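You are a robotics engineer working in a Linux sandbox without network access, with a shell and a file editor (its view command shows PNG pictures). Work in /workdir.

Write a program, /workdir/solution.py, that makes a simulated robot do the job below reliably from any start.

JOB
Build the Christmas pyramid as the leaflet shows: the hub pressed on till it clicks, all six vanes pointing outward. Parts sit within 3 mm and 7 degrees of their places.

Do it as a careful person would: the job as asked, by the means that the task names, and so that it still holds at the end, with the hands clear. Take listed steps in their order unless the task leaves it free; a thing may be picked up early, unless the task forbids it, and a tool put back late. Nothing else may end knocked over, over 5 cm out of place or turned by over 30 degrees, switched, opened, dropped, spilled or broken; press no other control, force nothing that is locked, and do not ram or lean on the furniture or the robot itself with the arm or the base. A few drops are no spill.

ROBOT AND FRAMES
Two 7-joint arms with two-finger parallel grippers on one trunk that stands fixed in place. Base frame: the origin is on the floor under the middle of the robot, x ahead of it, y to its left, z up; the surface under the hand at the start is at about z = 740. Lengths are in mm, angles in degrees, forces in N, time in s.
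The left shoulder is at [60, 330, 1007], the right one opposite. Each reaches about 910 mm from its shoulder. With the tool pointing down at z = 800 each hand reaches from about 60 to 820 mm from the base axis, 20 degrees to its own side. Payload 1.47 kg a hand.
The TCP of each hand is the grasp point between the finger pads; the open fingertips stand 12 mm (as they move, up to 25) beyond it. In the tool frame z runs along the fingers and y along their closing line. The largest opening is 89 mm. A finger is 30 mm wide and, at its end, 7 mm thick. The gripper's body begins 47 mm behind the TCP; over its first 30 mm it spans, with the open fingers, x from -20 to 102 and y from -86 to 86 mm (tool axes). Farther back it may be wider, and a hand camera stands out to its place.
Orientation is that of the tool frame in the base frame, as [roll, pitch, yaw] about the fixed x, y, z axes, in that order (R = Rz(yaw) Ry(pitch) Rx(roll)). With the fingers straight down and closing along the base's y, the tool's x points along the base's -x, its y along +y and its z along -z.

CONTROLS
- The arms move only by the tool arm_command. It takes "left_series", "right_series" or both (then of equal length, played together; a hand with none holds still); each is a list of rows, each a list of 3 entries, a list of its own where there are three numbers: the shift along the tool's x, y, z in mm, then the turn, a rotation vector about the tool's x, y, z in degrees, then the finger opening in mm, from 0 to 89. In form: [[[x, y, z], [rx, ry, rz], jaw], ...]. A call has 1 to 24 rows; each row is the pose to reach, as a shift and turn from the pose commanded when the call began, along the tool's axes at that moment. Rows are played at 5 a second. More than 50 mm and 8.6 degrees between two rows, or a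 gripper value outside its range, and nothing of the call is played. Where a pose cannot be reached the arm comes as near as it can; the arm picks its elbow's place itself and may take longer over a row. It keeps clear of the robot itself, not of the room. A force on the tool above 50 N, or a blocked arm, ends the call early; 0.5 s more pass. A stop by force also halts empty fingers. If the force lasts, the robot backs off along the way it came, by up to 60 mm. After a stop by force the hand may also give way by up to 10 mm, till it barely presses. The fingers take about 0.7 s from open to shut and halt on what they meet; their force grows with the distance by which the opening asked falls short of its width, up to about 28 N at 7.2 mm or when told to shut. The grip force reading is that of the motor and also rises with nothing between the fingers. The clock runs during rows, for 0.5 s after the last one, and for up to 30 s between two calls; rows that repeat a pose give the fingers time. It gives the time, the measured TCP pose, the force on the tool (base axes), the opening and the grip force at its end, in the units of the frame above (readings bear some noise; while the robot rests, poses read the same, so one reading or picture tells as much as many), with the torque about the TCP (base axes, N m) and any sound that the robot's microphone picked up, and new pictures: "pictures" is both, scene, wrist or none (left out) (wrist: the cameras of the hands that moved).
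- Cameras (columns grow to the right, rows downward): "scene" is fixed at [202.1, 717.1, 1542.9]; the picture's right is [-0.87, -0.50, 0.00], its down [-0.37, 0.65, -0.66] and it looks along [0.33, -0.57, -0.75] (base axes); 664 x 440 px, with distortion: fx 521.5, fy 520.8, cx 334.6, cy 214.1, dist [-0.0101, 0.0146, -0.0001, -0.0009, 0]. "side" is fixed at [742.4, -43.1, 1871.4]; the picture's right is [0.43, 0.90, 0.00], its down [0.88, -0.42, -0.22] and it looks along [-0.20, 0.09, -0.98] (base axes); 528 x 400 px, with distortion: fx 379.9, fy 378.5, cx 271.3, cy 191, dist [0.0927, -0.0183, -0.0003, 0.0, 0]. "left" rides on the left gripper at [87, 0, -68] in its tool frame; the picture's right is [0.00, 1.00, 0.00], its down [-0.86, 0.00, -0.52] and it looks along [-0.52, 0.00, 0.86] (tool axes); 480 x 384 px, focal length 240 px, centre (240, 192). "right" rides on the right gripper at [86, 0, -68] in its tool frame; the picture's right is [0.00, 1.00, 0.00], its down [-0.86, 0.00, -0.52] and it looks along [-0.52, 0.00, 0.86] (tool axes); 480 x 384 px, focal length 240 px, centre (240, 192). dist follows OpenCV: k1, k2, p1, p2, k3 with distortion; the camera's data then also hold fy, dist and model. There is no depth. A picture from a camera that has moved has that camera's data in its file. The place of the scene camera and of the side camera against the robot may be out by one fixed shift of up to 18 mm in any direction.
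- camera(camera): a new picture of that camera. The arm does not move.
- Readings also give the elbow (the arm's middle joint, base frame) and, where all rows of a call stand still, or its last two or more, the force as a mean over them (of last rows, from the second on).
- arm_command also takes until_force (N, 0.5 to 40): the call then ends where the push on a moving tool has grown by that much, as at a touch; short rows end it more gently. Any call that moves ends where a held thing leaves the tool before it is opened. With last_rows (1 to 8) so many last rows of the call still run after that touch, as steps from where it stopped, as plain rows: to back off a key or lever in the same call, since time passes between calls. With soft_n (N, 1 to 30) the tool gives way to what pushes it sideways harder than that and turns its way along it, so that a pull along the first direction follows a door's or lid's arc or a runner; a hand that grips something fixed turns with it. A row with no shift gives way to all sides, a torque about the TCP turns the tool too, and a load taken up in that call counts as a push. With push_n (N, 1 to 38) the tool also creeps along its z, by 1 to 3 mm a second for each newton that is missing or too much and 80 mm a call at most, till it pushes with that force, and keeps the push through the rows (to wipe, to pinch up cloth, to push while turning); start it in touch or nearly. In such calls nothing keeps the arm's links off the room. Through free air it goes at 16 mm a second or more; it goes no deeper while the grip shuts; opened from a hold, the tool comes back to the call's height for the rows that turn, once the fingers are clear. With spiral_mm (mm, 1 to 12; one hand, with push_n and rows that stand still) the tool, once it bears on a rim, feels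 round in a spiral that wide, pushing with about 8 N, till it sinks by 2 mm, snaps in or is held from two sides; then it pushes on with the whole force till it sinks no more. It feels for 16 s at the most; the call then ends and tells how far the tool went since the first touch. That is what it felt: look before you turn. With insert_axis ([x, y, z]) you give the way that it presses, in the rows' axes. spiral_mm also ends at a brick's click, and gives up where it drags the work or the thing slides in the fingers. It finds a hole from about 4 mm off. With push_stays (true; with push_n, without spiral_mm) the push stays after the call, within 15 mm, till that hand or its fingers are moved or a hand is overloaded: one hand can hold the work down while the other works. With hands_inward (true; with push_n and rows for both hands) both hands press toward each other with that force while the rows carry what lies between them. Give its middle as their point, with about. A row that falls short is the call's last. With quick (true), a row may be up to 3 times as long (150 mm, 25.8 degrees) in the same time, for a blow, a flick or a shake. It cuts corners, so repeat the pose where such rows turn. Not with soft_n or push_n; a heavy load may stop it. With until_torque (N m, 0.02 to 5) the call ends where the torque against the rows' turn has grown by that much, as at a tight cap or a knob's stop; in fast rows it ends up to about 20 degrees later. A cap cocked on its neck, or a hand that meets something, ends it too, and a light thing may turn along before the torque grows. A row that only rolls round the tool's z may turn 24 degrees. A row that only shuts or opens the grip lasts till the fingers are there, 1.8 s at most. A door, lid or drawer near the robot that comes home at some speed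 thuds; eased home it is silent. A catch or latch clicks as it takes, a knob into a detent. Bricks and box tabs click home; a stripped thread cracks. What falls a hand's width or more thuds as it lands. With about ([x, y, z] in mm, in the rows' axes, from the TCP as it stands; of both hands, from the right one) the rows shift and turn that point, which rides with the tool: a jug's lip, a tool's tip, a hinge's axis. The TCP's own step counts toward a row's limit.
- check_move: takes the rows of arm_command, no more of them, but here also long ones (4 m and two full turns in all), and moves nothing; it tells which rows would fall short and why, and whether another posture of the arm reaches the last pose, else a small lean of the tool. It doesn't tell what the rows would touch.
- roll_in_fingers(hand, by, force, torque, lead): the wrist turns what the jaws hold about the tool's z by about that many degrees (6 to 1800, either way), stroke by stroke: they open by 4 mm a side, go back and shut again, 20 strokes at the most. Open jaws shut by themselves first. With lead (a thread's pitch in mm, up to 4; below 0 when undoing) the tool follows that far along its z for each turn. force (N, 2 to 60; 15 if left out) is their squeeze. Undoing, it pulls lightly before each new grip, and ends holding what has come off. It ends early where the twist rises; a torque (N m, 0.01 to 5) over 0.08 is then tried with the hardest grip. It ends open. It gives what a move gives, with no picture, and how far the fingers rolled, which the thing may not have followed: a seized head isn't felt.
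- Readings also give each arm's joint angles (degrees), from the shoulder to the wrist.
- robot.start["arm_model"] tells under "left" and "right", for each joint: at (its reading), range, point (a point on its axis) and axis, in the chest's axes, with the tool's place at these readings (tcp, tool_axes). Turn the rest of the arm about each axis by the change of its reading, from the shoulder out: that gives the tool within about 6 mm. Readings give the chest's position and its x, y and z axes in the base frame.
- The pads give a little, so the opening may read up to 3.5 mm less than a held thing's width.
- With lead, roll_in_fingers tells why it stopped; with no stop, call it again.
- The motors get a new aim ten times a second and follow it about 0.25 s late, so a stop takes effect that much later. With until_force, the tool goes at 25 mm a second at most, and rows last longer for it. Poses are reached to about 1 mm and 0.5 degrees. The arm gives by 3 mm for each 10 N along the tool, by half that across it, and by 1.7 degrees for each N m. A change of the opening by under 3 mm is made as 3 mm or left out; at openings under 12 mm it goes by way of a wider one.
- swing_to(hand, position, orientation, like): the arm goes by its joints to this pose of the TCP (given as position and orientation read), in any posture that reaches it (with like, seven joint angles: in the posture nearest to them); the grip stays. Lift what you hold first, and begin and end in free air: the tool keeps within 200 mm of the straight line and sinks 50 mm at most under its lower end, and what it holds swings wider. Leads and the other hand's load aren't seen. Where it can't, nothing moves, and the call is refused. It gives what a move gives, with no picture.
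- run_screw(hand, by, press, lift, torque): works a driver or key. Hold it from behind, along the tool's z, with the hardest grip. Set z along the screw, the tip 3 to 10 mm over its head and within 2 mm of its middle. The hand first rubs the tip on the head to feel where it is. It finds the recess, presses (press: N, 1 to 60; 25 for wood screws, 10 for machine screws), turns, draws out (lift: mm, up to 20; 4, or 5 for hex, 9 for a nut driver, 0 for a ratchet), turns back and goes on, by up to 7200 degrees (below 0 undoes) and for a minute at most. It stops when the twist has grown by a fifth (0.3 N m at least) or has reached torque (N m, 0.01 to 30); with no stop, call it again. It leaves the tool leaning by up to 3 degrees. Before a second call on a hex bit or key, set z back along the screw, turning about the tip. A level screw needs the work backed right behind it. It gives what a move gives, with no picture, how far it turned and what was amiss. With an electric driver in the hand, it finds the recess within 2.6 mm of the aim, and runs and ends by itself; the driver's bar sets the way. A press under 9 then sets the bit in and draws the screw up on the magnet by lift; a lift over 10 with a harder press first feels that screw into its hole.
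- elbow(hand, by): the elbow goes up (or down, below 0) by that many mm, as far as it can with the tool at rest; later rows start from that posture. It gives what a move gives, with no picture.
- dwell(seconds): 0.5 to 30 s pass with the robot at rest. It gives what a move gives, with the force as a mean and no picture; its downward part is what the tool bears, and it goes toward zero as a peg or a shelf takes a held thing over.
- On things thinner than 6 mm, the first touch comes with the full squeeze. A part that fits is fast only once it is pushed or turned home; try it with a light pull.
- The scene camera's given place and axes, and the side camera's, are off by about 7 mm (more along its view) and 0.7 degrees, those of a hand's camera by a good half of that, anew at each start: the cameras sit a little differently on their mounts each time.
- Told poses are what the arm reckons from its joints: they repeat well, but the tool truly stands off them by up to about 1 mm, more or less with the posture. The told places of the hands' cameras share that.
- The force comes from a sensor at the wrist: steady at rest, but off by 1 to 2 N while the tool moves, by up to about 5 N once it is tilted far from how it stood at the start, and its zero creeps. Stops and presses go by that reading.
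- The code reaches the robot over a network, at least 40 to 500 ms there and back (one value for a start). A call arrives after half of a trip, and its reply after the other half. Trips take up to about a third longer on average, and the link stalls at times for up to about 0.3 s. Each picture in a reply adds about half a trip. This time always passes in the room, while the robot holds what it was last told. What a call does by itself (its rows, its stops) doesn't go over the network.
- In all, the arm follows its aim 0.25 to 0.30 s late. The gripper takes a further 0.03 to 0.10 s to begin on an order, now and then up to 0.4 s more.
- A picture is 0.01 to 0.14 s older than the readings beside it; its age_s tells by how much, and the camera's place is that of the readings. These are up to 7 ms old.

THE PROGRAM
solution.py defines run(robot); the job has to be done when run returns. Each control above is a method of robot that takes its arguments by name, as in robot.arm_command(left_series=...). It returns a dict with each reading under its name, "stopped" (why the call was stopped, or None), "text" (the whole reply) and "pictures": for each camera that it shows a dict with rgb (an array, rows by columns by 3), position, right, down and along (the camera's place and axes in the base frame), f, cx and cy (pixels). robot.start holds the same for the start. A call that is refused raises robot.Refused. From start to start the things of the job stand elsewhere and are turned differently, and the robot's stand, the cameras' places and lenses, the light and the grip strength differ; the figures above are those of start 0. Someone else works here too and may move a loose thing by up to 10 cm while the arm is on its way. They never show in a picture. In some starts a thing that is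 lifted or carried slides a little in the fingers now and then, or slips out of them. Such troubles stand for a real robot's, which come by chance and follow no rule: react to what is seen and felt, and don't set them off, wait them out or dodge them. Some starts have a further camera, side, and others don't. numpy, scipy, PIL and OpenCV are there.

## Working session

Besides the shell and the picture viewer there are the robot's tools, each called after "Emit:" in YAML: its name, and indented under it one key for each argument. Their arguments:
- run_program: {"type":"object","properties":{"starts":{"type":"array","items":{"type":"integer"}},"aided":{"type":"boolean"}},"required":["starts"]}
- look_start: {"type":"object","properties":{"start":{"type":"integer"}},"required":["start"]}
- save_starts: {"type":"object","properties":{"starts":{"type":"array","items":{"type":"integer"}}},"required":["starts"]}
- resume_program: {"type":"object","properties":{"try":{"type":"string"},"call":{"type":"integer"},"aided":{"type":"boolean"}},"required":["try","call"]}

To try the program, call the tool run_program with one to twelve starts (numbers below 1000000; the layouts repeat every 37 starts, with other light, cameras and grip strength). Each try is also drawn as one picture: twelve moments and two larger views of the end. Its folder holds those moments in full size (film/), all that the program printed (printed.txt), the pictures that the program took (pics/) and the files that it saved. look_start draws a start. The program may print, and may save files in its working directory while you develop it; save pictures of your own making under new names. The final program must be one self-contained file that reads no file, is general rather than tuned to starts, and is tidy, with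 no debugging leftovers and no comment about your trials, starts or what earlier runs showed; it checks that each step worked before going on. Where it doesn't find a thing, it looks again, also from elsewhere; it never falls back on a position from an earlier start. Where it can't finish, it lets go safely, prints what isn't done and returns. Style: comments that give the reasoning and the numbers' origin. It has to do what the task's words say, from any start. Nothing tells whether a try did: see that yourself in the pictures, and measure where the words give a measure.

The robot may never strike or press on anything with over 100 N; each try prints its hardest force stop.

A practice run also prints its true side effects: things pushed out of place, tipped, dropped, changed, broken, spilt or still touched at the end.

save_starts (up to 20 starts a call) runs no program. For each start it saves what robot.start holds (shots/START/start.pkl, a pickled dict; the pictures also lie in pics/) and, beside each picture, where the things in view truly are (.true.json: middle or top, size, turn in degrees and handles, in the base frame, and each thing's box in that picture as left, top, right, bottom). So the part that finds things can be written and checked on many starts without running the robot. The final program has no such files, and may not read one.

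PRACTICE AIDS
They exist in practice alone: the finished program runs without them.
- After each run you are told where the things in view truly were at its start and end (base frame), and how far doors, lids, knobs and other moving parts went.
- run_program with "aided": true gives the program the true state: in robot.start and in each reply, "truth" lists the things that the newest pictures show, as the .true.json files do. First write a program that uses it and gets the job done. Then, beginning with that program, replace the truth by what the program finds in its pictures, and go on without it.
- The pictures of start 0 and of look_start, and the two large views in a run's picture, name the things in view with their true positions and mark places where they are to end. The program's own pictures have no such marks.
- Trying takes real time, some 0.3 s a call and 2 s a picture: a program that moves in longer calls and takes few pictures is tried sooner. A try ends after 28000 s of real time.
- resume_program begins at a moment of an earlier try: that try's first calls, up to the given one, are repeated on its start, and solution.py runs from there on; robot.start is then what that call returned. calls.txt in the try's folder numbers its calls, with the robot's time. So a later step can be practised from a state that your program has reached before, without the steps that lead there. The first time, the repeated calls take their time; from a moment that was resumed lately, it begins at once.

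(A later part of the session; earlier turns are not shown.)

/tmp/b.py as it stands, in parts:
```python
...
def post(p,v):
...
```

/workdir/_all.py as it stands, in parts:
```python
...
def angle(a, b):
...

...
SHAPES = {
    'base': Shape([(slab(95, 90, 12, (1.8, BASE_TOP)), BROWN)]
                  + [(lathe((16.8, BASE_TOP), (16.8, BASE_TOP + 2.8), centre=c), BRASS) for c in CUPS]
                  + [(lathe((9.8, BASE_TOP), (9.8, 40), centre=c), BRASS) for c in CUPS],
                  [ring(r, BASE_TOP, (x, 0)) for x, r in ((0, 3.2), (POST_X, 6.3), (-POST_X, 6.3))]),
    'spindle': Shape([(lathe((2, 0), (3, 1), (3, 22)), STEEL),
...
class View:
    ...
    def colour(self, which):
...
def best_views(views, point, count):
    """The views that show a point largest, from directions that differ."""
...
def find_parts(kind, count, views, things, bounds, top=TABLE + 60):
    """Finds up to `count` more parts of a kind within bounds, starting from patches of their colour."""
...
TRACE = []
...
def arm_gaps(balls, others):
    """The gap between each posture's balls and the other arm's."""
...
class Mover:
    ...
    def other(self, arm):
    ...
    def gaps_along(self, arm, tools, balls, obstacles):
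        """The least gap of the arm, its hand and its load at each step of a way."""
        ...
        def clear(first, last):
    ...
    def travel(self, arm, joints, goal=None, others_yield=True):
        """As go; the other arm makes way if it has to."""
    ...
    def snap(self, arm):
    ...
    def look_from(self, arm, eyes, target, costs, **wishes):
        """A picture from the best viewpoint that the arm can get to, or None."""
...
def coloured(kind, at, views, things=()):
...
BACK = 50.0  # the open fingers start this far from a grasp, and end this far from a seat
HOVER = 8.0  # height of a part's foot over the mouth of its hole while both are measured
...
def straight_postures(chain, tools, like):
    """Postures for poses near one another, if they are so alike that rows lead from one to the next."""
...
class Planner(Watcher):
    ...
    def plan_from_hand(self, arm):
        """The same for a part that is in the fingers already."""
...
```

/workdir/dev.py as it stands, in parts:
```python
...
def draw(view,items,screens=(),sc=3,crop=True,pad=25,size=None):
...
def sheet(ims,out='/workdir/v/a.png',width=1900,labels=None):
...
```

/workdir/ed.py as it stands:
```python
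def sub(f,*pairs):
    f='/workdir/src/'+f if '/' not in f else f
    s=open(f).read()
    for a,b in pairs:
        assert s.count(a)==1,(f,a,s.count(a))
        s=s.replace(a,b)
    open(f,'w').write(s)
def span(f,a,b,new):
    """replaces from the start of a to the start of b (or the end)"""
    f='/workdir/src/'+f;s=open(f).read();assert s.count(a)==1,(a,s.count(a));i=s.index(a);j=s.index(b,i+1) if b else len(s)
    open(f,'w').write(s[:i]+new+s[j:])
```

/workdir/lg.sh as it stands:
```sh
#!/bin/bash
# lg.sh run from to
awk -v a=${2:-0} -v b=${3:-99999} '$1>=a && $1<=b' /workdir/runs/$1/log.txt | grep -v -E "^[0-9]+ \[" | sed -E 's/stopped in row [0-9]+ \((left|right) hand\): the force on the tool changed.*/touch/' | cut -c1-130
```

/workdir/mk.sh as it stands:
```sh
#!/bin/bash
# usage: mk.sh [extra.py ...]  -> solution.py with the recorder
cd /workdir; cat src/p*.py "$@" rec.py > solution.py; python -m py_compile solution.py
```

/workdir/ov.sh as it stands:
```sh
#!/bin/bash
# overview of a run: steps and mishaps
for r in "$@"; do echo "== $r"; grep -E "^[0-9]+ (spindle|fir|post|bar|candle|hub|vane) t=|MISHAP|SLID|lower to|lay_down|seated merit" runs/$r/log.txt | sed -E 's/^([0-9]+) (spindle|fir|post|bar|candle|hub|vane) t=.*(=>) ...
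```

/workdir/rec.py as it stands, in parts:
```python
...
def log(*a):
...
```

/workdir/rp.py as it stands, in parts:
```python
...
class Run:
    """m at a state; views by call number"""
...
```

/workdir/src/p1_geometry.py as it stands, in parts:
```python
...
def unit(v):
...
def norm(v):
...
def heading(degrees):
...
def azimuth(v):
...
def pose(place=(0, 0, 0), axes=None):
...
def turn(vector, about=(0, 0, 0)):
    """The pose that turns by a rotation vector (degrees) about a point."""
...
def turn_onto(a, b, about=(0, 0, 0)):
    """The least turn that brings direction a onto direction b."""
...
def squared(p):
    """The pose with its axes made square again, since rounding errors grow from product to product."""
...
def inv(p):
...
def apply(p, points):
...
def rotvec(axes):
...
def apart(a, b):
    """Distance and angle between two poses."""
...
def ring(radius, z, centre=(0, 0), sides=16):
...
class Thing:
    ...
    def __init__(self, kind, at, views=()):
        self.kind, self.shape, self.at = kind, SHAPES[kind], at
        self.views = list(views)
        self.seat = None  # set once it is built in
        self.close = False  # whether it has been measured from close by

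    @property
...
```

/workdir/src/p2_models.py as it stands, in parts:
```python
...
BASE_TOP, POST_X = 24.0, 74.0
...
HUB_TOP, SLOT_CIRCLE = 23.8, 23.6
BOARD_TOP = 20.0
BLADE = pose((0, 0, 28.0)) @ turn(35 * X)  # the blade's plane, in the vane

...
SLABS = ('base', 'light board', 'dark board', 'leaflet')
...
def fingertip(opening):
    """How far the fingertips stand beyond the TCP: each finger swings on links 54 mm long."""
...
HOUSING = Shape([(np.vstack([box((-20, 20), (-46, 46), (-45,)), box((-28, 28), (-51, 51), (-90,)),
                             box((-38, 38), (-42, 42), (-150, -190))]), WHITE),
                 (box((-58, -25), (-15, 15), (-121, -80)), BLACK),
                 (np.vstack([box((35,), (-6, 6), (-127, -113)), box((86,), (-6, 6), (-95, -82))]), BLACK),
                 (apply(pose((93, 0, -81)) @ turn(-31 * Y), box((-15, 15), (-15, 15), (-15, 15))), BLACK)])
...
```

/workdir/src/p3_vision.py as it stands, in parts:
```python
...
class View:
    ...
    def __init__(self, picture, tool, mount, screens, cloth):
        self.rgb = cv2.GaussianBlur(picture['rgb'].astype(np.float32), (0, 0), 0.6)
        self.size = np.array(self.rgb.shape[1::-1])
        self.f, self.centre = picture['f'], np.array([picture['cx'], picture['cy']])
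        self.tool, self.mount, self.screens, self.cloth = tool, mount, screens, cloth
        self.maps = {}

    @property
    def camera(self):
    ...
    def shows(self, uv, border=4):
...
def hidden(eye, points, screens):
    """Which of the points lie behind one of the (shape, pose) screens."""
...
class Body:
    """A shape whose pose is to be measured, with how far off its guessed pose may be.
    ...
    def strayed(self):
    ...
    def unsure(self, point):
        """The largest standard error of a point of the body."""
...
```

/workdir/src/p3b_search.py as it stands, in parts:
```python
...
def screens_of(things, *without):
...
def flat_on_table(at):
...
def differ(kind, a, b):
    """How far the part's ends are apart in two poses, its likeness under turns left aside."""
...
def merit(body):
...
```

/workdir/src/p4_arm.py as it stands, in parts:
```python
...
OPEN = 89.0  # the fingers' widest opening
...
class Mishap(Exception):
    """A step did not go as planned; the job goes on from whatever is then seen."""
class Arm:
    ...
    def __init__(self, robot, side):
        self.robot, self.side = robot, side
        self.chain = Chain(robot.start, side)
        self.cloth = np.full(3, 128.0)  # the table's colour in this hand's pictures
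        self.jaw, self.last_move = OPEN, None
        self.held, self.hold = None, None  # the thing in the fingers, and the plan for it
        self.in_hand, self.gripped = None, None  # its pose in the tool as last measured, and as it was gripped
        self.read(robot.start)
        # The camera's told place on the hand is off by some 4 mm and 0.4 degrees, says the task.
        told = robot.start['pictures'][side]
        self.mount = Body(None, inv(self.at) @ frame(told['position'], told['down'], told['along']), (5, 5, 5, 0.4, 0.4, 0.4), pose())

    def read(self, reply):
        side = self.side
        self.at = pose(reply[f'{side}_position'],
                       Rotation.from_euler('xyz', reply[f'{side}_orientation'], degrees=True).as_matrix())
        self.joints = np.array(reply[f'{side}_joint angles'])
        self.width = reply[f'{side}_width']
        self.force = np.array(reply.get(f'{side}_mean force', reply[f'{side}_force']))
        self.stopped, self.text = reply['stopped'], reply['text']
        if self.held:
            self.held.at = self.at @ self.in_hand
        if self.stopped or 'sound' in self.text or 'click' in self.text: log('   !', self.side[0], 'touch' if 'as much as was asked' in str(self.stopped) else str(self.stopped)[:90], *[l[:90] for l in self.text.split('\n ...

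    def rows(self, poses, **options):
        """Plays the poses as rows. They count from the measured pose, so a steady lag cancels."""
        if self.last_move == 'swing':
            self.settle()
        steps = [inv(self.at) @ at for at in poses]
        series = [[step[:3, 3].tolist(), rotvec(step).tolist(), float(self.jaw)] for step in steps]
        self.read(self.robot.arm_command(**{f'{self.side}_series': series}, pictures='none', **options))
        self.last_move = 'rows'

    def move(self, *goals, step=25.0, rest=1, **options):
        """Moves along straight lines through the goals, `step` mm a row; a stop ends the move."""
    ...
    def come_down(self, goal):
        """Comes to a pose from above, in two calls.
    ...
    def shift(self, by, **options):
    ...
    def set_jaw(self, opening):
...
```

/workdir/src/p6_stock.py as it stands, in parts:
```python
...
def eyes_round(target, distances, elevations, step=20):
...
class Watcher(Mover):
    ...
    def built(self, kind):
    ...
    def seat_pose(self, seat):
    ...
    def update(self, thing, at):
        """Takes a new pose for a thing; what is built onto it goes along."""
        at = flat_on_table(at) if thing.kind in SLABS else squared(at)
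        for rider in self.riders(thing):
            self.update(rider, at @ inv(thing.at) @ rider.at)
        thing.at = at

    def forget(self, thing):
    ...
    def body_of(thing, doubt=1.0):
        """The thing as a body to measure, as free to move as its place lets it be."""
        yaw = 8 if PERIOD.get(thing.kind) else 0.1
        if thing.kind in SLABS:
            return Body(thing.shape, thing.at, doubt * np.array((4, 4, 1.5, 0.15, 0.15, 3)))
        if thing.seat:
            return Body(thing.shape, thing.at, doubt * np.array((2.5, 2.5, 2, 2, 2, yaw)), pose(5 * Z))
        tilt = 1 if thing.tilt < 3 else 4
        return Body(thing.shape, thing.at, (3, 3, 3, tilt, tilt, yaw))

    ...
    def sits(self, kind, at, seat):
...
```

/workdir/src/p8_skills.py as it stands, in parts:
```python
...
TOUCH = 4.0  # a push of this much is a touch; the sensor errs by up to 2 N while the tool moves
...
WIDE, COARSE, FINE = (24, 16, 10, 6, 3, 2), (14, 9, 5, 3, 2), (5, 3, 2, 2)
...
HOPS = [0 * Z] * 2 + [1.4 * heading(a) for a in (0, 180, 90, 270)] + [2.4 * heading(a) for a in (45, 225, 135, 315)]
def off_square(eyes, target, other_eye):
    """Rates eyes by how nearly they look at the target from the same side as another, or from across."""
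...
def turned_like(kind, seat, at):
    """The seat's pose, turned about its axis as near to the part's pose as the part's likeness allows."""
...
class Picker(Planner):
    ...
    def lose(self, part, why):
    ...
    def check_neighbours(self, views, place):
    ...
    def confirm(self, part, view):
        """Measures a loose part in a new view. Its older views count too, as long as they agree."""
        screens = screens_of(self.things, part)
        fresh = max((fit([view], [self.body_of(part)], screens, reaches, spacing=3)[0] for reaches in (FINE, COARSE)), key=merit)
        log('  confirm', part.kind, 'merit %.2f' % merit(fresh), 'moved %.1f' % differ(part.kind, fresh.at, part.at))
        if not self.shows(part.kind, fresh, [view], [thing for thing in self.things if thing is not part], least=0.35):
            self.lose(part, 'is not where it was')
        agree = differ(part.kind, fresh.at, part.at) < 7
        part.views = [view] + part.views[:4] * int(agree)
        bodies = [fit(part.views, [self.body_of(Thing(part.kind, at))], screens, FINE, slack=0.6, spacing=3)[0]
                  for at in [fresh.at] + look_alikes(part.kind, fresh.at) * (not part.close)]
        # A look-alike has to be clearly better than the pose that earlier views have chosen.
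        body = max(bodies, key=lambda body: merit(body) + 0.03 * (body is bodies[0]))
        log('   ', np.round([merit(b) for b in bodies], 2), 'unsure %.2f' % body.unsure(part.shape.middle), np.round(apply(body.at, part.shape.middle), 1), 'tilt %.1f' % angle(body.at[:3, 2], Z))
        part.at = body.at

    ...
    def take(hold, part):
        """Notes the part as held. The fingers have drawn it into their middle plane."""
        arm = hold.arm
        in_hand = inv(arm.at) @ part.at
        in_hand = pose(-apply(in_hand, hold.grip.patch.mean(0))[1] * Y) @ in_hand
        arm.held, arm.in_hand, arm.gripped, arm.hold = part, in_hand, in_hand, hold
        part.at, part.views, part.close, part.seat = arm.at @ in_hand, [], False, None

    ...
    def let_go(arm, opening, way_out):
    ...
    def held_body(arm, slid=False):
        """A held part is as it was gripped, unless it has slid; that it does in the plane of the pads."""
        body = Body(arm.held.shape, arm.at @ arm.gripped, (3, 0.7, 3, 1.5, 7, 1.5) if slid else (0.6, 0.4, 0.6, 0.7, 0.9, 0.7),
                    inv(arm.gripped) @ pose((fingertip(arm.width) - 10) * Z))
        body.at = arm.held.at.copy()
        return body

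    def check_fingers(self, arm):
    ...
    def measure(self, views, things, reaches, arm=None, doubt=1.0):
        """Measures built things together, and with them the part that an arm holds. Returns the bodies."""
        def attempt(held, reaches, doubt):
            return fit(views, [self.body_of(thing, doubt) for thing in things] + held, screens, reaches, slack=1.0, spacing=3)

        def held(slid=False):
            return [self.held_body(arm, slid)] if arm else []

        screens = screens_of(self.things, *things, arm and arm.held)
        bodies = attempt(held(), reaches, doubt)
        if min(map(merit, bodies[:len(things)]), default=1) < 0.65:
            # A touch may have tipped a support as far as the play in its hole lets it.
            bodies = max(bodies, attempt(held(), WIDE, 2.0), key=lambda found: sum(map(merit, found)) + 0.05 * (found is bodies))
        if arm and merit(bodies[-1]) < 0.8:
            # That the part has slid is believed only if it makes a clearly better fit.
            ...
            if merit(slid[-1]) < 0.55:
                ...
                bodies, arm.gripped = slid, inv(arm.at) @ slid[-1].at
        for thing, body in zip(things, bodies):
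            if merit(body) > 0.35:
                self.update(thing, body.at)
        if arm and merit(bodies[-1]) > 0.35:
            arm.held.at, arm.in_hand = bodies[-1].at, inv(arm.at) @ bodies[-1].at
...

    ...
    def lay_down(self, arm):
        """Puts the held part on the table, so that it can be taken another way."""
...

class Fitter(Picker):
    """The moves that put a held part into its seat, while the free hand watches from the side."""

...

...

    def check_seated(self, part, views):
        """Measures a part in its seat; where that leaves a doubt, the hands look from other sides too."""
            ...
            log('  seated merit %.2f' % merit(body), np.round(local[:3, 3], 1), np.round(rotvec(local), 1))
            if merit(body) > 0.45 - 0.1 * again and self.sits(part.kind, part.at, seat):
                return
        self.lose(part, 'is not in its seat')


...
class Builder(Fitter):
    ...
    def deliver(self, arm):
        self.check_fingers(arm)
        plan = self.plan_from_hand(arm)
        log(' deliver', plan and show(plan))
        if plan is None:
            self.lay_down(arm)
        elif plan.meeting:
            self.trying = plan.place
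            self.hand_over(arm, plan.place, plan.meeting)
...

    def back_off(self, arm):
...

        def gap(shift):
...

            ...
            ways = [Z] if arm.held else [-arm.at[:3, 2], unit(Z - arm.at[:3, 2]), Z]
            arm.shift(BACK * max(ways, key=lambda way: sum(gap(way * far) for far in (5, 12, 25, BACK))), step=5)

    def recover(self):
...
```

```bash
cd /workdir && export OMP_NUM_THREADS=1 OPENBLAS_NUM_THREADS=1 && python - <<'E'
from ed import *
sub('p3_vision.py',("        self.maps = {}\n","        self.maps = {}\n        self.earlier = False  # whether the part in the fingers has been moved since\n"))
sub('p4_arm.py',
("        self.stopped, self.text = reply['stopped'], reply['text']\n","        self.stopped = reply['stopped']\n        self.clicked = self.clicked or any(word in str(reply.get('heard')) for word in ('snap', 'click'))\n"),
("        self.jaw, self.last_move = OPEN, None\n","        self.jaw, self.last_move, self.clicked = OPEN, None, False\n"))
span('p4_arm.py',"        if self.stopped or 'sound'","\n    def rows","        if self.stopped or reply.get('heard'): log('   !', self.side[0], 'touch' if 'as much as was asked' in str(self.stopped) else str(self.stopped)[:90], reply.get('heard', ''))\n")
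sub('p6_stock.py',
("""        if thing.seat:
            return Body(thing.shape, thing.at, doubt * np.array((2.5, 2.5, 2, 2, 2, yaw)), pose(5 * Z))
""","""        if thing.seat:
            tilt = 0.25 if thing.square else 2
            return Body(thing.shape, thing.at, doubt * np.array((2.5, 2.5, 2, tilt, tilt, yaw)), pose(5 * Z))
"""),
("        at = flat_on_table(at) if thing.kind in SLABS else squared(at)\n",
"""        at = flat_on_table(at) if thing.kind in SLABS else squared(at)
        if thing.square:
            at = turn_onto(at[:3, 2], Z, apply(at, thing.shape.middle)) @ at
"""))
sub('p1_geometry.py',("        self.close = False  # whether it has been measured from close by\n",
"""        self.square = False  # whether it is known to stand flat on its shoulder in that seat
        self.close = False  # whether it has been measured from close by
"""))
sub('p8_skills.py',
("        if not self.shows(part.kind, fresh, [view], [thing for thing in self.things if thing is not part], least=0.35):",
"""        # Before a ground of its own colour a part shows few edges; they will do if they are where they were.
        least = 0.2 if differ(part.kind, fresh.at, part.at) < 2.5 else 0.35
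        if not self.shows(part.kind, fresh, [view], [thing for thing in self.things if thing is not part], least):"""),
("part.at, part.views, part.close, part.seat = arm.at @ in_hand, [], False, None","part.at, part.seat, part.square = arm.at @ in_hand, None, False"),
("        body.at = arm.held.at.copy()\n","        body.at = arm.held.at.copy()\n        body.shape_in = lambda view: None if view.earlier else body.shape\n"),
("screens, reaches, slack=1.0, spacing=3)\n\n        def held","screens, reaches, slack, spacing=3)\n\n        def held"),
("        screens = screens_of(self.things, *things, arm and arm.held)\n",
"        screens = screens_of(self.things, *things, arm and arm.held)\n        slack = [0.3 if view.mount is views[0].mount else 1.0 for view in views]\n"),
("        for thing, body in zip(things, bodies):\n            if merit(body) > 0.35:\n                self.update(thing, body.at)\n",
"        for thing, body in zip(things, bodies):\n            if merit(body) > 0.35:\n                self.update(thing, body.at)\n"))
span('p8_skills.py',"class Fitter(Picker)","    def check_seated",'''class Work:
    """One try at putting a held part into its seat."""

    def __init__(self, hold, supports):
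        self.arm, self.part, self.grasp, self.end, self.seat = hold.arm, hold.part, hold.grasp, hold.end, hold.end.seat
        self.supports = supports  # what the part meets on its way into the seat
        self.watched = False  # whether the free hand looks on
        self.earlier = []  # views of the supports that still hold, as nothing has been touched since
        self.entered = False  # whether the part is so far in that it is not to be drawn out again
        self.rest_force = np.zeros(3)


class Fitter(Picker):
    """The moves that put a held part into its seat, while the free hand watches from the side."""

    def supports(self, seat):
        kinds = {'bar': ('base', 'post', 'spindle'), 'hub': ('spindle', 'bar')}.get(seat.kind, (seat.host,))
        return [thing for kind in kinds for thing in self.built(kind)]

    def mouths(self, seat):
        """Points round the places where a part first meets its supports."""
        places = [(0, 0, seat.depth)] + [(x, 0, PEG_HEIGHT) for x in (POST_X, -POST_X) if seat.kind == 'bar']
        return apply(self.seat_pose(seat), np.vstack([ring(4, 1, sides=4) + place for place in places]))

    def post_watch(self, work):
        """Sends the free hand to where it sees the hole from the side, and returns its picture."""
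        arm, helper, seat = work.arm, self.other(work.arm), work.seat
        mouth = self.seat_pose(seat)[:3, 3] + seat.depth * Z
        hover = pose((seat.depth + HOVER) * Z) @ work.end.tool
        eyes = eyes_round(mouth, (125, 170, 230, 310), (12, 24, 37, 50))
        costs = (off_square(eyes, mouth, (hover @ arm.mount.at)[:3, 3])
                 + norm(eyes - mouth) / 70 + 1.2 * np.abs(unit(eyes - mouth)[:, 2] - 0.5))
        sights = np.vstack([self.mouths(seat), mouth + np.outer((HOVER + 3, HOVER + 12), Z)])
        if helper.jaw != OPEN:
            helper.set_jaw(OPEN)
        view = self.look_from(helper, eyes, mouth + 10 * Z, costs, sights=sights, keep_off=work.end.postures,
                              screens=[*arm.screens(hover), (HOUSING, hover)])
        work.watched = view is not None
        return view

    def peek(self, work):
        """Where the part will hide its hole from the hand's own camera, the hand first looks past it on both sides."""
        def hides(tool):
            eye = (tool @ arm.mount.at)[:3, 3]
            return hidden(eye, self.mouths(work.seat), [(work.part.shape, tool @ arm.in_hand), *arm.screens(tool)]).mean() > 0.2

        arm, helper, top = work.arm, self.other(work.arm), work.arm.at
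        if not hides(pose((work.seat.depth + HOVER) * Z) @ work.end.tool):
            return
        obstacles, across = self.obstacles(), np.cross(Z, heading(azimuth((top @ arm.mount.at)[:3, 3] - work.end.at[:3, 3])))
        for side in (across, -across):
            far = next((far for far in range(15, 70, 5) if not hides(pose(far * side) @ top)), None)
            tools = [pose(share * (far + 5) * side) @ top for share in (0, 0.33, 0.67, 1)] if far else [top]
            postures = straight_postures(arm.chain, tools, arm.joints)
            if far and postures is not None:
                balls = arm.chain.balls(postures)
                if self.gaps_along(arm, tools, balls, obstacles).min() > 3 and arm_gaps(balls, helper.chain.balls(helper.joints)).min() > 8:
                    arm.move(tools[-1], step=15)
                    view = self.snap(arm)
                    view.earlier, view.screens = True, [*view.screens, (work.part.shape, work.part.at)]
                    work.earlier.append(view)
        if work.earlier:
            arm.move(top, step=15)
        log('  peeks', len(work.earlier))

    def both_views(self, work):
        return [self.snap(work.arm)] + ([self.snap(self.other(work.arm))] if work.watched else [])

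    def check_supports(self, work, bodies):
        """Gives up a support whose outline is in view but does not lie on edges."""
        for thing, body in zip(work.supports, bodies):
            if body.support < 0.3 and body.length > 120:
                self.lose(thing, 'is not where it was')

    def check_work(self, work, reaches=FINE, doubt=0.3):
        """Measures the held part together with what it goes into."""
        arm = work.arm
        self.check_fingers(arm)
        bodies = self.measure(self.both_views(work) + work.earlier, work.supports, reaches, arm, doubt)
        log('  work', np.round([merit(b) for b in bodies], 2), 'unsure %.2f %.2f' % (bodies[-1].unsure(0 * Z), max(b.unsure(apply(inv(b.at), self.mouths(work.seat)[0])) for b in bodies[:-1])),
            'slip', np.round(bodies[-1].strayed(), 1), 'h %.1f' % self.height(work))
        if not work.entered:
            self.check_supports(work, bodies)
            distance, degrees = apart(inv(arm.in_hand), work.grasp)
            if distance > 6 or degrees > 7:
                raise Mishap(f'the {work.part.kind} has slid in the fingers')

    def target(self, work, height):
        """The part's pose at a height over its seat. The bar goes by the rod first, and then by the pegs."""
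        goal = turned_like(work.part.kind, self.seat_pose(work.seat), work.part.at)
        if work.part.kind == 'bar':
            pegs = np.array([apply(post.at, 150 * Z) for post in self.built('post')])
            middle = apply(self.built('spindle')[0].at, 186 * Z) if height > 30 else pegs.mean(0)
            goal = turned_like('bar', pose((*middle[:2], goal[2, 3])) @ turn(azimuth(pegs[0] - pegs[1]) * Z), work.part.at)
        return goal @ pose(height * Z)

    def height(self, work):
        return apply(inv(self.seat_pose(work.seat)), work.part.at[:3, 3])[2]

    def line_up(self, work, height, hop=0 * Z):
        goal = self.target(work, height)
        log('  line_up off', np.round(apply(inv(goal), work.part.at[:3, 3]), 1), np.round(rotvec(inv(goal) @ work.part.at), 1))
        work.arm.come_down(pose(hop) @ goal @ inv(work.arm.in_hand))

    def lower(self, work, height, force):
        """Lowers the part by feel, at 5 mm a second, to a height over its seat, and measures it there."""
        work.arm.shift((height - self.height(work)) * self.seat_pose(work.seat)[:3, 2], step=1.0, until_force=force)
        log('  lower to %.1f got %.1f' % (height, self.height(work)), np.round(work.arm.force, 1))
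        if work.part.kind != 'bar':
            work.earlier = []  # the posts stand firm, but the rotor tips and turns at a touch
        self.check_work(work)

    def thread(self, work, mouth, floor):
        """Gets the part into the mouth of its hole and on toward the floor, both given as heights over the seat."""
        arm, foot = work.arm, work.part.at[:3, 3]
        # The pads bear a twist of about 0.2 N m; the bar meets its pegs 74 mm from them.
        lever = POST_X if work.part.kind == 'bar' else norm((apply(arm.at, (fingertip(arm.width) - 10) * Z) - foot)[:2])
        force = float(np.clip(200 / max(lever, 1), TOUCH, 7))
        # One camera tells least about places along its own line of sight, so the first hops go that way.
        sight = turn(azimuth(foot - (arm.at @ arm.mount.at)[:3, 3]) * Z)
        self.line_up(work, mouth + 8)
        self.check_work(work)
        for hop in HOPS:
            self.line_up(work, mouth + 2.5, apply(sight, hop))
            work.rest_force = arm.force
            self.lower(work, floor, force)
            if self.height(work) < mouth - 3.5:
                return
            arm.shift(4 * Z, step=2)
        raise Mishap(f'the {work.part.kind} does not find its hole')

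    def press(self, work, floor, force):
        """Gives way sideways, by the arm's 0.15 mm for each N, and then pushes on."""
        work.arm.shift(0.15 * (work.arm.force - work.rest_force) * (1, 1, 0))
        self.lower(work, floor, force)

    def press_home(self, arm, down, most):
        """Pushes on by a few newtons at a time until a click is heard, and then takes the push off."""
        start, rest = arm.at, arm.force
        for _ in range(25):
            pushed = (arm.at - start)[:3, 3] @ down
            log('   push %.1f' % pushed, np.round(arm.force - rest, 1))
            if arm.clicked or pushed > most or (rest - arm.force) @ down > 36:
                break
            arm.shift(1.5 * down, step=0.5)
        arm.shift(-0.3 * max((rest - arm.force) @ down, 0) * down, step=2)  # the arm gives 0.3 mm for each N

    def insert(self, work):
        """Brings the held part from over its hole into its seat."""
        kind, mouth = work.part.kind, work.seat.depth
        work.arm.clicked = False
        if kind == 'bar':
            self.thread(work, mouth, 29)
            if self.height(work) > 32:
                self.press(work, 29, 12)
            # The rod now goes where the bar takes it.
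            mouth, work.supports = PEG_HEIGHT, [thing for thing in work.supports if thing.kind != 'spindle']
        self.thread(work, mouth, -2)
        work.entered = True
        if kind == 'hub':
            self.press_home(work.arm, -self.seat_pose(work.seat)[:3, 2], self.height(work) + 4)
            work.part.clicked = work.arm.clicked
        for force in (12, 18) * (kind != 'hub'):
            if self.height(work) > 1.5:
                self.press(work, -4, force)

    def put_in(self, hold):
        work = Work(hold, self.supports(hold.end.seat))
        arm, part, end, seat = work.arm, work.part, work.end, work.seat
        helper, planned = self.other(arm), self.seat_pose(seat)
        view = self.post_watch(work)
        if view:
            bodies = self.measure([view], work.supports, COARSE, doubt=0.6)
            log('  host', np.round([merit(b) for b in bodies], 2), np.round(bodies[0].strayed(), 1), 'eye', np.round(view.eye - end.at[:3, 3]))
            self.check_supports(work, bodies)
            self.check_neighbours([view], planned[:3, 3])
            if apart(planned, self.seat_pose(seat))[0] > 8:
                return
        stood = helper.at
        self.travel(arm, end.postures[2], end.top)
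        if apart(helper.at, stood)[0] > 5 or not view:
            self.post_watch(work)
        self.peek(work)
        arm.move(self.target(work, seat.depth + HOVER + 12) @ inv(arm.in_hand), step=10)
        self.check_work(work, COARSE, 1.0)
        self.insert(work)
        part.seat = seat
        self.let_go(arm, hold.grip.release, end.way_out)
        self.check_seated(part, self.both_views(work))
        self.failed = []

''')
sub('p8_skills.py',
("""and self.sits(part.kind, part.at, seat):
                return
""","""and self.sits(part.kind, part.at, seat):
                part.square = part.kind in ('post', 'bar') and part.tilt < 1.5
                return
"""),
("""        if plan is None:
            self.lay_down(arm)
""","""        if plan is None:
            self.lay_down(arm)
            raise Mishap(f'the {kind} could not be brought to a seat as it was held')
"""),
("        plan = self.plan_from_hand(arm)\n","        kind, plan = arm.held.kind, self.plan_from_hand(arm)\n"),
("""            arm.shift(BACK * max(ways, key=lambda way: sum(gap(way * far) for far in (5, 12, 25, BACK))), step=5)
""","""            arm.shift(BACK * max(ways, key=lambda way: sum(gap(way * far) for far in (5, 12, 25, BACK))), step=2, until_force=6)
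            if arm.stopped and arm.held:
                # The part is caught, and pulling on would drag the work along.
                self.forget(arm.held)
                self.let_go(arm, arm.hold.grip.release, arm.hold.end.way_out)
"""))
sub('p2_models.py',("BOARD_TOP = 20.0\n","BOARD_TOP, PEG_HEIGHT = 20.0, 16.6\n"))
sub('p1_geometry.py',("        self.close = False","        self.clicked = False  # whether it was heard to click home\n        self.close = False"))
E
sed -n 135,251p src/p3b_search.py
```

```text
        if depth > 50 and view.shows(uv, 10) and not view.screened[int(uv[1]), int(uv[0])]:
            shown.append(view)
    chosen = []
    while shown and len(chosen) < count:
        chosen.append(min(shown, key=lambda view: norm(view.eye - point) * (
            1 + sum(ramp(angle(view.eye - point, other.eye - point), 30, 0) for other in chosen))))
        shown.remove(chosen[-1])
    return chosen


def guesses_at(kind, point, views, maps):
    """A few unlike poses in which the part would best cover the patch of its colour at a point.

    The best poses are shaken at random by ever less, and each keeps the best of its variants.
    """
    random, points = np.random.default_rng(0), patches(kind)[0]
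    middle, found = points.mean(0), []
    length = np.linalg.svd(points - middle, full_matrices=False)[2][0]
    anchors = middle + np.outer((-1, 0, 1), length) * np.std(points @ length)
    for axes, free, wanted in zip(attitudes(kind), (Z, Z, np.ones(3)), (1, 2, 4 if kind == 'vane' else 1)):
        axes, places = np.tile(axes, (3, 1, 1)), np.vstack([point - axes @ anchor for anchor in anchors])
        scores = cover(kind, axes, places, views, maps)
        for keep, size in ((25, 8), (15, 6), (10, 4), (6, 2.5), (5, 1.5)):
            order = np.argsort(-scores)[:keep * wanted]
            jitter = random.normal(size=(2, len(order), 16, 3)) * size * (np.arange(16) > 0)[:, None]
            centres = np.repeat(places[order] + axes[order] @ middle, 16, 0) + jitter[0].reshape(-1, 3)
            axes = Rotation.from_rotvec(jitter[1].reshape(-1, 3) * free, degrees=True).as_matrix() @ np.repeat(axes[order], 16, 0)
            places = centres - axes @ middle
            scores = cover(kind, axes, places, views, maps)
            order = scores.reshape(-1, 16).argmax(1) + 16 * np.arange(len(order))
            axes, places, scores = axes[order], places[order], scores[order]
        wanted += len(found)
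        for k in np.argsort(-scores):
            at = pose(places[k], axes[k])
            if len(found) < wanted and all(differ(kind, at, other) > 7 for _, other in found):
                found.append((scores[k], at))
    best = max(score for score, _ in found)
    return [at for score, at in found if score >= best - 0.5 * abs(best)]


def differ(kind, a, b):
    """How far the part's ends are apart in two poses, its likeness under turns left aside."""
    marks = {'vane': ((0, 0, 0), (0, 0, 48), (75, 0, 28))}.get(kind, np.outer((0, SHAPES[kind].points[:, 2].max()), Z))
    if kind == 'bar':
        marks = np.array([(90, 0, 8), (-90, 0, 8)])
        return min(norm(apply(a, marks) - apply(b, marks[::way])).max() for way in (1, -1))
    return norm(apply(a, marks) - apply(b, marks)).max()


def look_alikes(kind, at):
    """The poses that may be mistaken for this one: end over end, or turned by part of a period."""
    shape = SHAPES[kind]
    if kind == 'vane':
        return [at @ turn(180 * X, BLADE[:3, 3])]
    if kind in ('spindle', 'hub'):
        return [at @ turn(yaw * Z) for yaw in range(15, PERIOD[kind], 15)]
    if kind == 'bar':
        return [at @ turn(90 * X, shape.middle)]
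    return [at @ turn(180 * X, shape.middle)] * int(at[2, 2] < 0.9)


def upright(at, about):
    return turn_onto(at[:3, 2], Z, apply(at, about)) @ at


def best_fit(kind, guesses, views, screens):
    """Fits each guess to the edges, then the best one's look-alikes, and returns the best body."""
    shape = SHAPES[kind]

    def fitted(at, reaches):
        # The bar is alike on both faces, and none of the others can stand on its head.
        if at[2, 2] < (0 if kind == 'bar' else -0.9):
            at = at @ turn(180 * X, shape.middle)
        standing = angle(at[:3, 2], Z) < 7
        tilt = 1.0 if standing else 8
        body = Body(shape, upright(at, shape.middle) if standing else at, (4, 4, 4, tilt, tilt, 10 if PERIOD[kind] else 0.1))
        return fit(views, [body], screens, reaches, slack=0.4, spacing=3)[0]

    best = max((fitted(at, (6, 4, 2)) for at in guesses), key=merit)
    if best.support > 0.35:
        best = max((fitted(at, (5, 3, 2)) for at in [best.at, *look_alikes(kind, best.at)]), key=merit)
    return best


def merit(body):
    return body.support * body.length / (body.length + 30)


def find_parts(kind, count, views, things, bounds, top=TABLE + 60):
    """Finds up to `count` more parts of a kind within bounds, starting from patches of their colour."""
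    found, colour = [], MAIN_COLOUR[kind]
    maps = {view: evidence(view, colour, things) for view in views}
    grids = np.array([level_grid(bounds, 4, z) for z in np.arange(TABLE + 6, top, 8)])
    grown = [cv2.dilate(image, np.ones((3, 3))) for image in maps.values()]
    solid = ramp(np.array([from_above(views, grown, grid) for grid in grids]), 0.2, 0.6)
    size = {'spindle': 20, 'hub': 16}.get(kind, 7)
    peaks = ndimage.gaussian_filter(solid, (0.7, size / 4, size / 4), mode='constant')
    for _ in range(count + 8):
        if len(found) == count or peaks.max() < 0.1:
            break
        point = grids.reshape(-1, 3)[peaks.argmax()]
        peaks[norm(grids - point) < 2.5 * size] = 0
        near = best_views(views, point, 4)
        if not near:
            continue
        body = best_fit(kind, guesses_at(kind, point, near, [maps[view] for view in near]), near, screens_of(things + found))
        covered = cover(kind, body.at[None, :3, :3], body.at[None, :3, 3], near, [maps[view] for view in near])[0]
        TRACE.append((kind, point, body, covered, len(near)))
        if merit(body) > 0.55 and covered > 0.05:
            found.append(Thing(kind, body.at, near))
            for view, image in maps.items():
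                image[view.mask(found[-1].pieces(), 2)] = 0
            nearby = norm(grids - found[-1].middle) < found[-1].shape.radius + 40
            peaks[nearby] *= found[-1].shape.gaps(apply(inv(body.at), grids[nearby] * (1, 1, 0) + point * Z)).min(1) > 12
    return found

TRACE = []
```

```bash
cd /workdir && export OMP_NUM_THREADS=1 OPENBLAS_NUM_THREADS=1 && cat > /tmp/f1.py <<'E'
import sys; sys.path.insert(0,'/workdir')
from rp import *
R=Run('013_start5');m=R.at(40);V=[R.view(n) for n in range(10,34) if R.rec[n][0]=='camera']
TRACE.clear();f=find_parts('fir',1,V,m.things,m.table)
for k,p,b,c,n in TRACE: print(p,'merit %.2f cov %.2f'%(merit(b),c),apply(b.at,b.shape.middle),angle(b.at[:3,2],Z))
at=pose((623,270,750));ims=[]
for v in best_views(V,at[:3,3],4):
    ims.append(draw(v,[(SHAPES['fir'],at)],screens_of(m.things),size=200,pad=20));print(coloured('fir',at,[v],m.things))
sheet(ims)
E
python /tmp/f1.py
```

```text
[624. 272. 778.] merit 0.73 cov -0.05 [623.29 269.88 780.86] 0.08859936759263502
[624. 264. 762.] merit 0.75 cov -0.05 [623.32 269.93 780.75] 0.13645896168123003
[624. 264. 794.] merit 0.74 cov -0.06 [623.28 269.87 780.82] 0.06477758360926471
[616. 280. 762.] merit 0.74 cov -0.06 [623.3  269.92 780.74] 0.0879873408082825
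[616. 280. 794.] merit 0.73 cov -0.05 [623.31 269.91 780.79] 0.06540182193260496
[616. 256. 778.] merit 0.74 cov -0.08 [623.31 269.9  780.81] 0.10298901161795791
[624. 272. 746.] merit 0.75 cov -0.08 [623.3  269.88 780.8 ] 0.06399656293671058
-0.25092009146354566
0.1300683652577238
0.0003619480028009478
-0.1379897392752621
```

View /workdir/v/a.png

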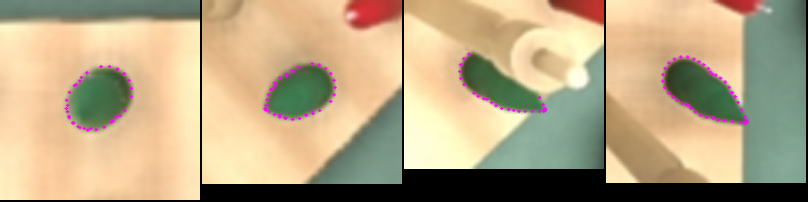

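```bash
cd /workdir && export OMP_NUM_THREADS=1 OPENBLAS_NUM_THREADS=1 && python - <<'E'
from ed import *
sub('p3b_search.py',("        if merit(body) > 0.55 and covered > 0.05:\n","        # A bright ground bleeds into the rim of a small part, so good edges may make up for some colour.\n        if merit(body) + 0.5 * min(covered - 0.05, 0) > 0.55:\n"))
E
./mk.sh
```

```text
(no output)
```

Emit:
run_program:
  starts: [2,22,5,7]

```text
start 2: the program ran to its end; ended at 1303 s after 878 calls; force stops 0; side effects: pyramid hub is still touched; picture: runs/014_start2/film.png
truly, at the start (base frame, mm): pyramid base middle [538.0, -6.0, 760.0], turned 158.0 degrees; platter spindle middle [644.0, 280.0, 833.0], turned 78.0 degrees; little fir middle [357.0, -134.0, 770.0], turned -145.0 degrees; little fir middle [347.0, 374.0, 770.0], turned -14.0 degrees; little fir middle [710.0, 190.0, 770.0], turned -10.0 degrees; turned post middle [483.0, 236.0, 822.0], turned -95.0 degrees; turned post middle [478.0, 176.0, 822.0], turned -95.0 degrees; red bridge bar middle [328.0, 32.0, 748.0], turned -64.0 degrees; red candle middle [379.0, 305.0, 781.0], turned -95.0 degrees; red candle middle [374.0, 245.0, 781.0], turned -95.0 degrees; red candle middle [368.0, 185.0, 781.0], turned -95.0 degrees; red candle middle [434.0, 300.0, 781.0], turned -95.0 degrees; wooden vane middle [453.0, -257.0, 768.0], turned -90.0 degrees; wooden vane middle [676.0, -417.0, 749.0], turned -171.0 degrees; wooden vane middle [583.0, -257.0, 768.0], turned -90.0 degrees; wooden vane middle [347.0, -404.0, 749.0], turned -136.0 degrees
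truly, at the end (base frame, mm): pyramid base middle [538.0, -6.0, 760.0], turned 158.0 degrees; platter spindle middle [607.0, -475.0, 917.0], turned -2.0 degrees; little fir middle [611.0, -490.0, 869.0], turned -82.0 degrees; little fir middle [582.0, -444.0, 887.0], turned 115.0 degrees; little fir middle [639.0, -446.0, 892.0], turned -77.0 degrees; turned post middle [469.0, 21.0, 824.0], turned -112.0 degrees; turned post middle [607.0, -34.0, 824.0], turned -107.0 degrees; red bridge bar middle [604.0, -492.0, 951.0], turned -55.0 degrees; red candle middle [455.0, -42.0, 802.0], turned -126.0 degrees; red candle middle [502.0, 77.0, 802.0], turned -15.0 degrees; red candle middle [574.0, -89.0, 802.0], turned -145.0 degrees; red candle middle [621.0, 30.0, 802.0], turned -46.0 degrees; wooden vane middle [453.0, -257.0, 768.0], turned -90.0 degrees; wooden vane middle [676.0, -417.0, 749.0], turned -171.0 degrees; wooden vane middle [583.0, -257.0, 768.0], turned -90.0 degrees; wooden vane middle [347.0, -404.0, 749.0], turned -136.0 degrees
6 seated; 9 mishaps

start 22: the program ran to its end; ended at 1699 s after 870 calls; force stops 0; side effects: none; picture: runs/014_start22/film.png
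truly, at the start (base frame, mm): pyramid base middle [491.0, -101.0, 760.0], turned 140.0 degrees; platter spindle middle [546.0, 166.0, 838.0], turned -92.0 degrees; little fir middle [271.0, 209.0, 770.0], turned 22.0 degrees; little fir middle [224.0, -66.0, 770.0], turned -60.0 degrees; little fir middle [394.0, 351.0, 770.0], turned 9.0 degrees; turned post middle [459.0, 169.0, 822.0], turned -92.0 degrees; turned post middle [457.0, 109.0, 822.0], turned -92.0 degrees; red bridge bar middle [311.0, -47.0, 748.0], turned -100.0 degrees; red candle middle [351.0, 232.0, 781.0], turned -92.0 degrees; red candle middle [349.0, 172.0, 781.0], turned -92.0 degrees; red candle middle [347.0, 112.0, 781.0], turned -92.0 degrees; red candle middle [406.0, 230.0, 781.0], turned -92.0 degrees; wooden vane middle [703.0, -366.0, 749.0], turned -29.0 degrees; wooden vane middle [266.0, -384.0, 749.0], turned -51.0 degrees; wooden vane middle [533.0, -307.0, 768.0], turned -90.0 degrees; wooden vane middle [403.0, -437.0, 768.0], turned -90.0 degrees
truly, at the end (base frame, mm): pyramid base middle [491.0, -101.0, 760.0], turned 140.0 degrees; platter spindle middle [491.0, -101.0, 839.0], turned -96.0 degrees; little fir middle [504.0, -131.0, 801.0], turned 84.0 degrees; little fir middle [510.0, -74.0, 801.0], turned -64.0 degrees; little fir middle [459.0, -97.0, 801.0], turned 165.0 degrees; turned post middle [434.0, -54.0, 824.0], turned -61.0 degrees; turned post middle [548.0, -148.0, 824.0], turned -111.0 degrees; red bridge bar middle [491.0, -101.0, 892.0], turned -40.0 degrees; red candle middle [401.0, -109.0, 802.0], turned 163.0 degrees; red candle middle [499.0, -191.0, 802.0], turned -8.0 degrees; red candle middle [581.0, -92.0, 802.0], turned 1.0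 degrees; red candle middle [483.0, -11.0, 802.0], turned -41.0 degrees; wooden vane middle [703.0, -366.0, 749.0], turned -29.0 degrees; wooden vane middle [266.0, -384.0, 749.0], turned -51.0 degrees; wooden vane middle [533.0, -307.0, 768.0], turned -90.0 degrees; wooden vane middle [403.0, -437.0, 768.0], turned -90.0 degrees
11 seated; 9 mishaps

start 5: the program ran to its end; ended at 1211 s after 890 calls; force stops 0; side effects: pyramid hub is still touched; picture: runs/014_start5/film.png
truly, at the start (base frame, mm): pyramid base middle [627.0, -30.0, 760.0], turned -21.0 degrees; platter spindle middle [582.0, 393.0, 833.0], turned 81.0 degrees; little fir middle [477.0, 379.0, 770.0], turned 152.0 degrees; little fir middle [816.0, 230.0, 770.0], turned -2.0 degrees; little fir middle [623.0, 270.0, 780.0], turned -90.0 degrees; turned post middle [623.0, 210.0, 822.0], turned -90.0 degrees; turned post middle [623.0, 150.0, 822.0], turned -90.0 degrees; red bridge bar middle [438.0, 13.0, 748.0], turned -95.0 degrees; red candle middle [513.0, 270.0, 781.0], turned -90.0 degrees; red candle middle [513.0, 210.0, 781.0], turned -90.0 degrees; red candle middle [513.0, 150.0, 781.0], turned -90.0 degrees; red candle middle [568.0, 270.0, 781.0], turned -90.0 degrees; wooden vane middle [579.0, -192.0, 749.0], turned -10.0 degrees; wooden vane middle [753.0, -262.0, 760.0], turned -175.0 degrees; wooden vane middle [479.0, -345.0, 749.0], turned -132.0 degrees; wooden vane middle [577.0, -321.0, 760.0], turned 29.0 degrees
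truly, at the end (base frame, mm): pyramid base middle [625.0, -29.0, 760.0], turned -20.0 degrees; platter spindle middle [769.0, 347.0, 957.0], turned 30.0 degrees; little fir middle [813.0, 353.0, 933.0], turned -48.0 degrees; little fir middle [768.0, 326.0, 910.0], turned 31.0 degrees; little fir middle [792.0, 305.0, 957.0], turned 106.0 degrees; turned post middle [556.0, -4.0, 824.0], turned -121.0 degrees; turned post middle [695.0, -54.0, 824.0], turned -94.0 degrees; red bridge bar middle [746.0, 368.0, 978.0], turned 57.0 degrees; red candle middle [544.0, -67.0, 802.0], turned 162.0 degrees; red candle middle [587.0, 53.0, 802.0], turned 93.0 degrees; red candle middle [664.0, -111.0, 802.0], turned -112.0 degrees; red candle middle [707.0, 10.0, 802.0], turned -1.0 degrees; wooden vane middle [579.0, -192.0, 749.0], turned -10.0 degrees; wooden vane middle [753.0, -262.0, 760.0], turned -175.0 degrees; wooden vane middle [479.0, -345.0, 749.0], turned -132.0 degrees; wooden vane middle [577.0, -321.0, 760.0], turned 29.0 degrees
6 seated; 9 mishaps

start 7: the program ran to its end; ended at 563 s after 371 calls; force stops 0; side effects: none; picture: runs/014_start7/film.png
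truly, at the start (base frame, mm): pyramid base middle [602.0, 112.0, 760.0], turned -86.0 degrees; platter spindle middle [687.0, 509.0, 833.0], turned -122.0 degrees; little fir middle [422.0, 470.0, 770.0], turned 168.0 degrees; little fir middle [605.0, 261.0, 770.0], turned -75.0 degrees; little fir middle [755.0, 202.0, 770.0], turned -31.0 degrees; turned post middle [637.0, 394.0, 822.0], turned -91.0 degrees; turned post middle [636.0, 334.0, 822.0], turned -91.0 degrees; red bridge bar middle [396.0, 333.0, 748.0], turned 102.0 degrees; red candle middle [527.0, 455.0, 781.0], turned -91.0 degrees; red candle middle [527.0, 395.0, 781.0], turned -91.0 degrees; red candle middle [526.0, 335.0, 781.0], turned -91.0 degrees; red candle middle [582.0, 454.0, 781.0], turned -91.0 degrees; wooden vane middle [840.0, -202.0, 749.0], turned 112.0 degrees; wooden vane middle [461.0, 184.0, 749.0], turned -63.0 degrees; wooden vane middle [527.0, -59.0, 759.0], turned -157.0 degrees; wooden vane middle [421.0, -152.0, 749.0], turned 148.0 degrees
truly, at the end (base frame, mm): pyramid base middle [602.0, 112.0, 760.0], turned -86.0 degrees; platter spindle middle [605.0, 112.0, 839.0], turned -146.0 degrees; little fir middle [588.0, 120.0, 792.0], turned 3.0 degrees; little fir middle [437.0, -106.0, 751.0], turned 147.0 degrees; little fir middle [637.0, 114.0, 800.0], turned -117.0 degrees; turned post middle [637.0, 394.0, 822.0], turned -91.0 degrees; turned post middle [636.0, 334.0, 822.0], turned -91.0 degrees; red bridge bar middle [396.0, 333.0, 748.0], turned 102.0 degrees; red candle middle [527.0, 455.0, 781.0], turned -91.0 degrees; red candle middle [527.0, 395.0, 781.0], turned -91.0 degrees; red candle middle [526.0, 335.0, 781.0], turned -91.0 degrees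; red candle middle [582.0, 454.0, 781.0], turned -91.0 degrees; wooden vane middle [840.0, -202.0, 749.0], turned 112.0 degrees; wooden vane middle [461.0, 184.0, 749.0], turned -63.0 degrees; wooden vane middle [527.0, -59.0, 759.0], turned -157.0 degrees; wooden vane middle [420.0, -155.0, 749.0], turned 154.0 degrees
2 seated; 9 mishaps
```

```bash
cd /workdir; ./ov.sh 014_start{2,22,5,7}
```

```text
== 014_start2
33:spindle .(0.88) 73:fir .(0.70) 117:fir .(0.70) 165:fir .(0.79) 208:post .(0.86) 261:post .(0.91) 311:bar ..(0.93) 370:candle .(0.79) 418:candle .(0.81) 472:candle .(0.87) 524:candle .(0.84) 574:hub ..(0.96) (0.96) 655![hub is not in its seat] 669:hub 689![spindle is not where it was] 728![spindle is not to be found] 753![spindle is not to be found] 778![spindle is not to be found] 803![spindle is not to be found] 828![spindle is not to be found] 853![spindle is not to be found] 878![spindle is not to be found] 

== 014_start22
33:spindle .(0.95) 74:fir .(0.82) 119:fir .(0.62) 170:fir ..(0.86) 221:post .(0.90) 269:post .(0.85) 310:bar 325![bar has slipped out of the fingers] 338:bar ..(0.90) 401:candle ...(0.80) 463:candle .(0.74) 514:candle .(0.84) 562:candle .(0.81) 600:hub .(0.92) (0.95) 676![hub is not in its seat] 712![hub is not to be found] 731![hub is not to be found] 779![hub is not to be found] 803![hub is not to be found] 822![hub is not to be found] 846![hub is not to be found] 870![hub is not to be found] 

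== 014_start5
33:spindle .(0.93) 82:fir .(0.76) 137:fir 145![fir is not where it was] 158:fir .(0.85) 199:fir 208![fir is not where it was] 223:fir .(0.83) 267:post .(0.88) 316:post .(0.92) 364:bar ..(0.90) 425:candle ...(0.91) 486:candle .(0.83) 541:candle .(0.86) 595:candle .(0.85) 650:hub .(0.94) (0.96) 718![hub is not in its seat] 730:hub 748![spindle is not where it was] 790![spindle is not to be found] 815![spindle is not to be found] S 840![spindle is not to be found] 865![spindle is not to be found] 890![spindle is not to be found] 

== 014_start7
33:spindle .(0.89) 82:fir .(0.51) 132:fir S 166![fir has slid in the fingers] LAY 179![fir could not be brought to a seat as it was held] 179:fir 183![fir is not where it was] 196:fir S 228![fir has slid in the fingers] .(0.45) (0.36) 262![fir is not in its seat] 299![fir is not to be found] 323![fir is not to be found] 347![fir is not to be found] 371![fir is not to be found] 
```

```bash
cd /workdir && ./lg.sh 014_start2 615 655 | cut -c1-110 | grep -v "line_up\|touch"; ./lg.sh 014_start22 660 677 | grep seated;  ./lg.sh 014_start5 700 718 | grep -E "seated|snap"
```

```text
618 work [0.91 0.87 0.93] unsure 0.10 0.36 slip [ 0.3 0. -0.7 0. 0.3 -0. ] h 26.2
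621 lower to -2.0 got 17.0 [-0.1 0.6 0.6]
624 work [0.87 0.84 0.93] unsure 0.10 0.57 slip [ 0.3 0. -0.7 -0. 0.2 -0.1] h 16.8
629 lower to -2.0 got 8.1 [0. 0.5 1.3]
632 work [0.88 0.76 0.94] unsure 0.10 0.65 slip [ 0.4 0. -0.7 -0. 0.2 -0. ] h 8.2
632 push 0.0 [0. 0. 0.]
633 push 0.2 [ 0.2 -0.1 1.5]
634 push 0.2 [-0. 0. 4.4]
635 push -0.1 [-0.4 0.2 5.7]
636 push 0.0 [-0.3 0.3 8.1]
637 push -0.0 [-0.3 0.6 9.3]
638 push 0.1 [-0.6 0.4 10.6]
639 push 0.2 [-0.5 0.3 12.9]
640 push 0.4 [-0.7 0.6 14.1]
641 push 0.5 [-0.7 0.3 14.8]
642 ! l None snap
642 push 1.7 [-0.8 0. 16.4]
648 seated merit 0.96 [0.6 0.4 7.3] [ 0.1 0.1 -0.2]
655 seated merit 0.96 [0.8 0.6 7.4] [-0. 0.2 1.6]
655 MISHAP the hub is not in its seat
655 search ['hub']
667 seated merit 0.92 [0.5 1.2 7.8] [-0.2 -0. -1.2]
676 seated merit 0.95 [-0.1 0.5 8.3] [-0.1 -0.1 -3.1]
705 ! l None snap
711 seated merit 0.94 [-0.2 -0.4 8.7] [ 0.1 -0.5 -0.1]
718 seated merit 0.96 [-0.1 -0.4 9.1] [ 0.1 -0.1 2.1]
```

```bash
cd /workdir && python -c "
import cv2
im=cv2.imread('runs/014_start22/film.png');print(im.shape)
h=im.shape[0];cv2.imwrite('v/a.png',im[int(h*0.52):])"; ls runs/014_start22/film | head -20 | tr '\n' ' '
```

```text
(1000, 1280, 3)
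00_0s.png 01_55s.png 02_110s.png 03_180s.png 04_286s.png 05_394s.png 06_605s.png 07_797s.png 08_984s.png 09_1218s.png 10_1429s.png 11_1699s.png 
```

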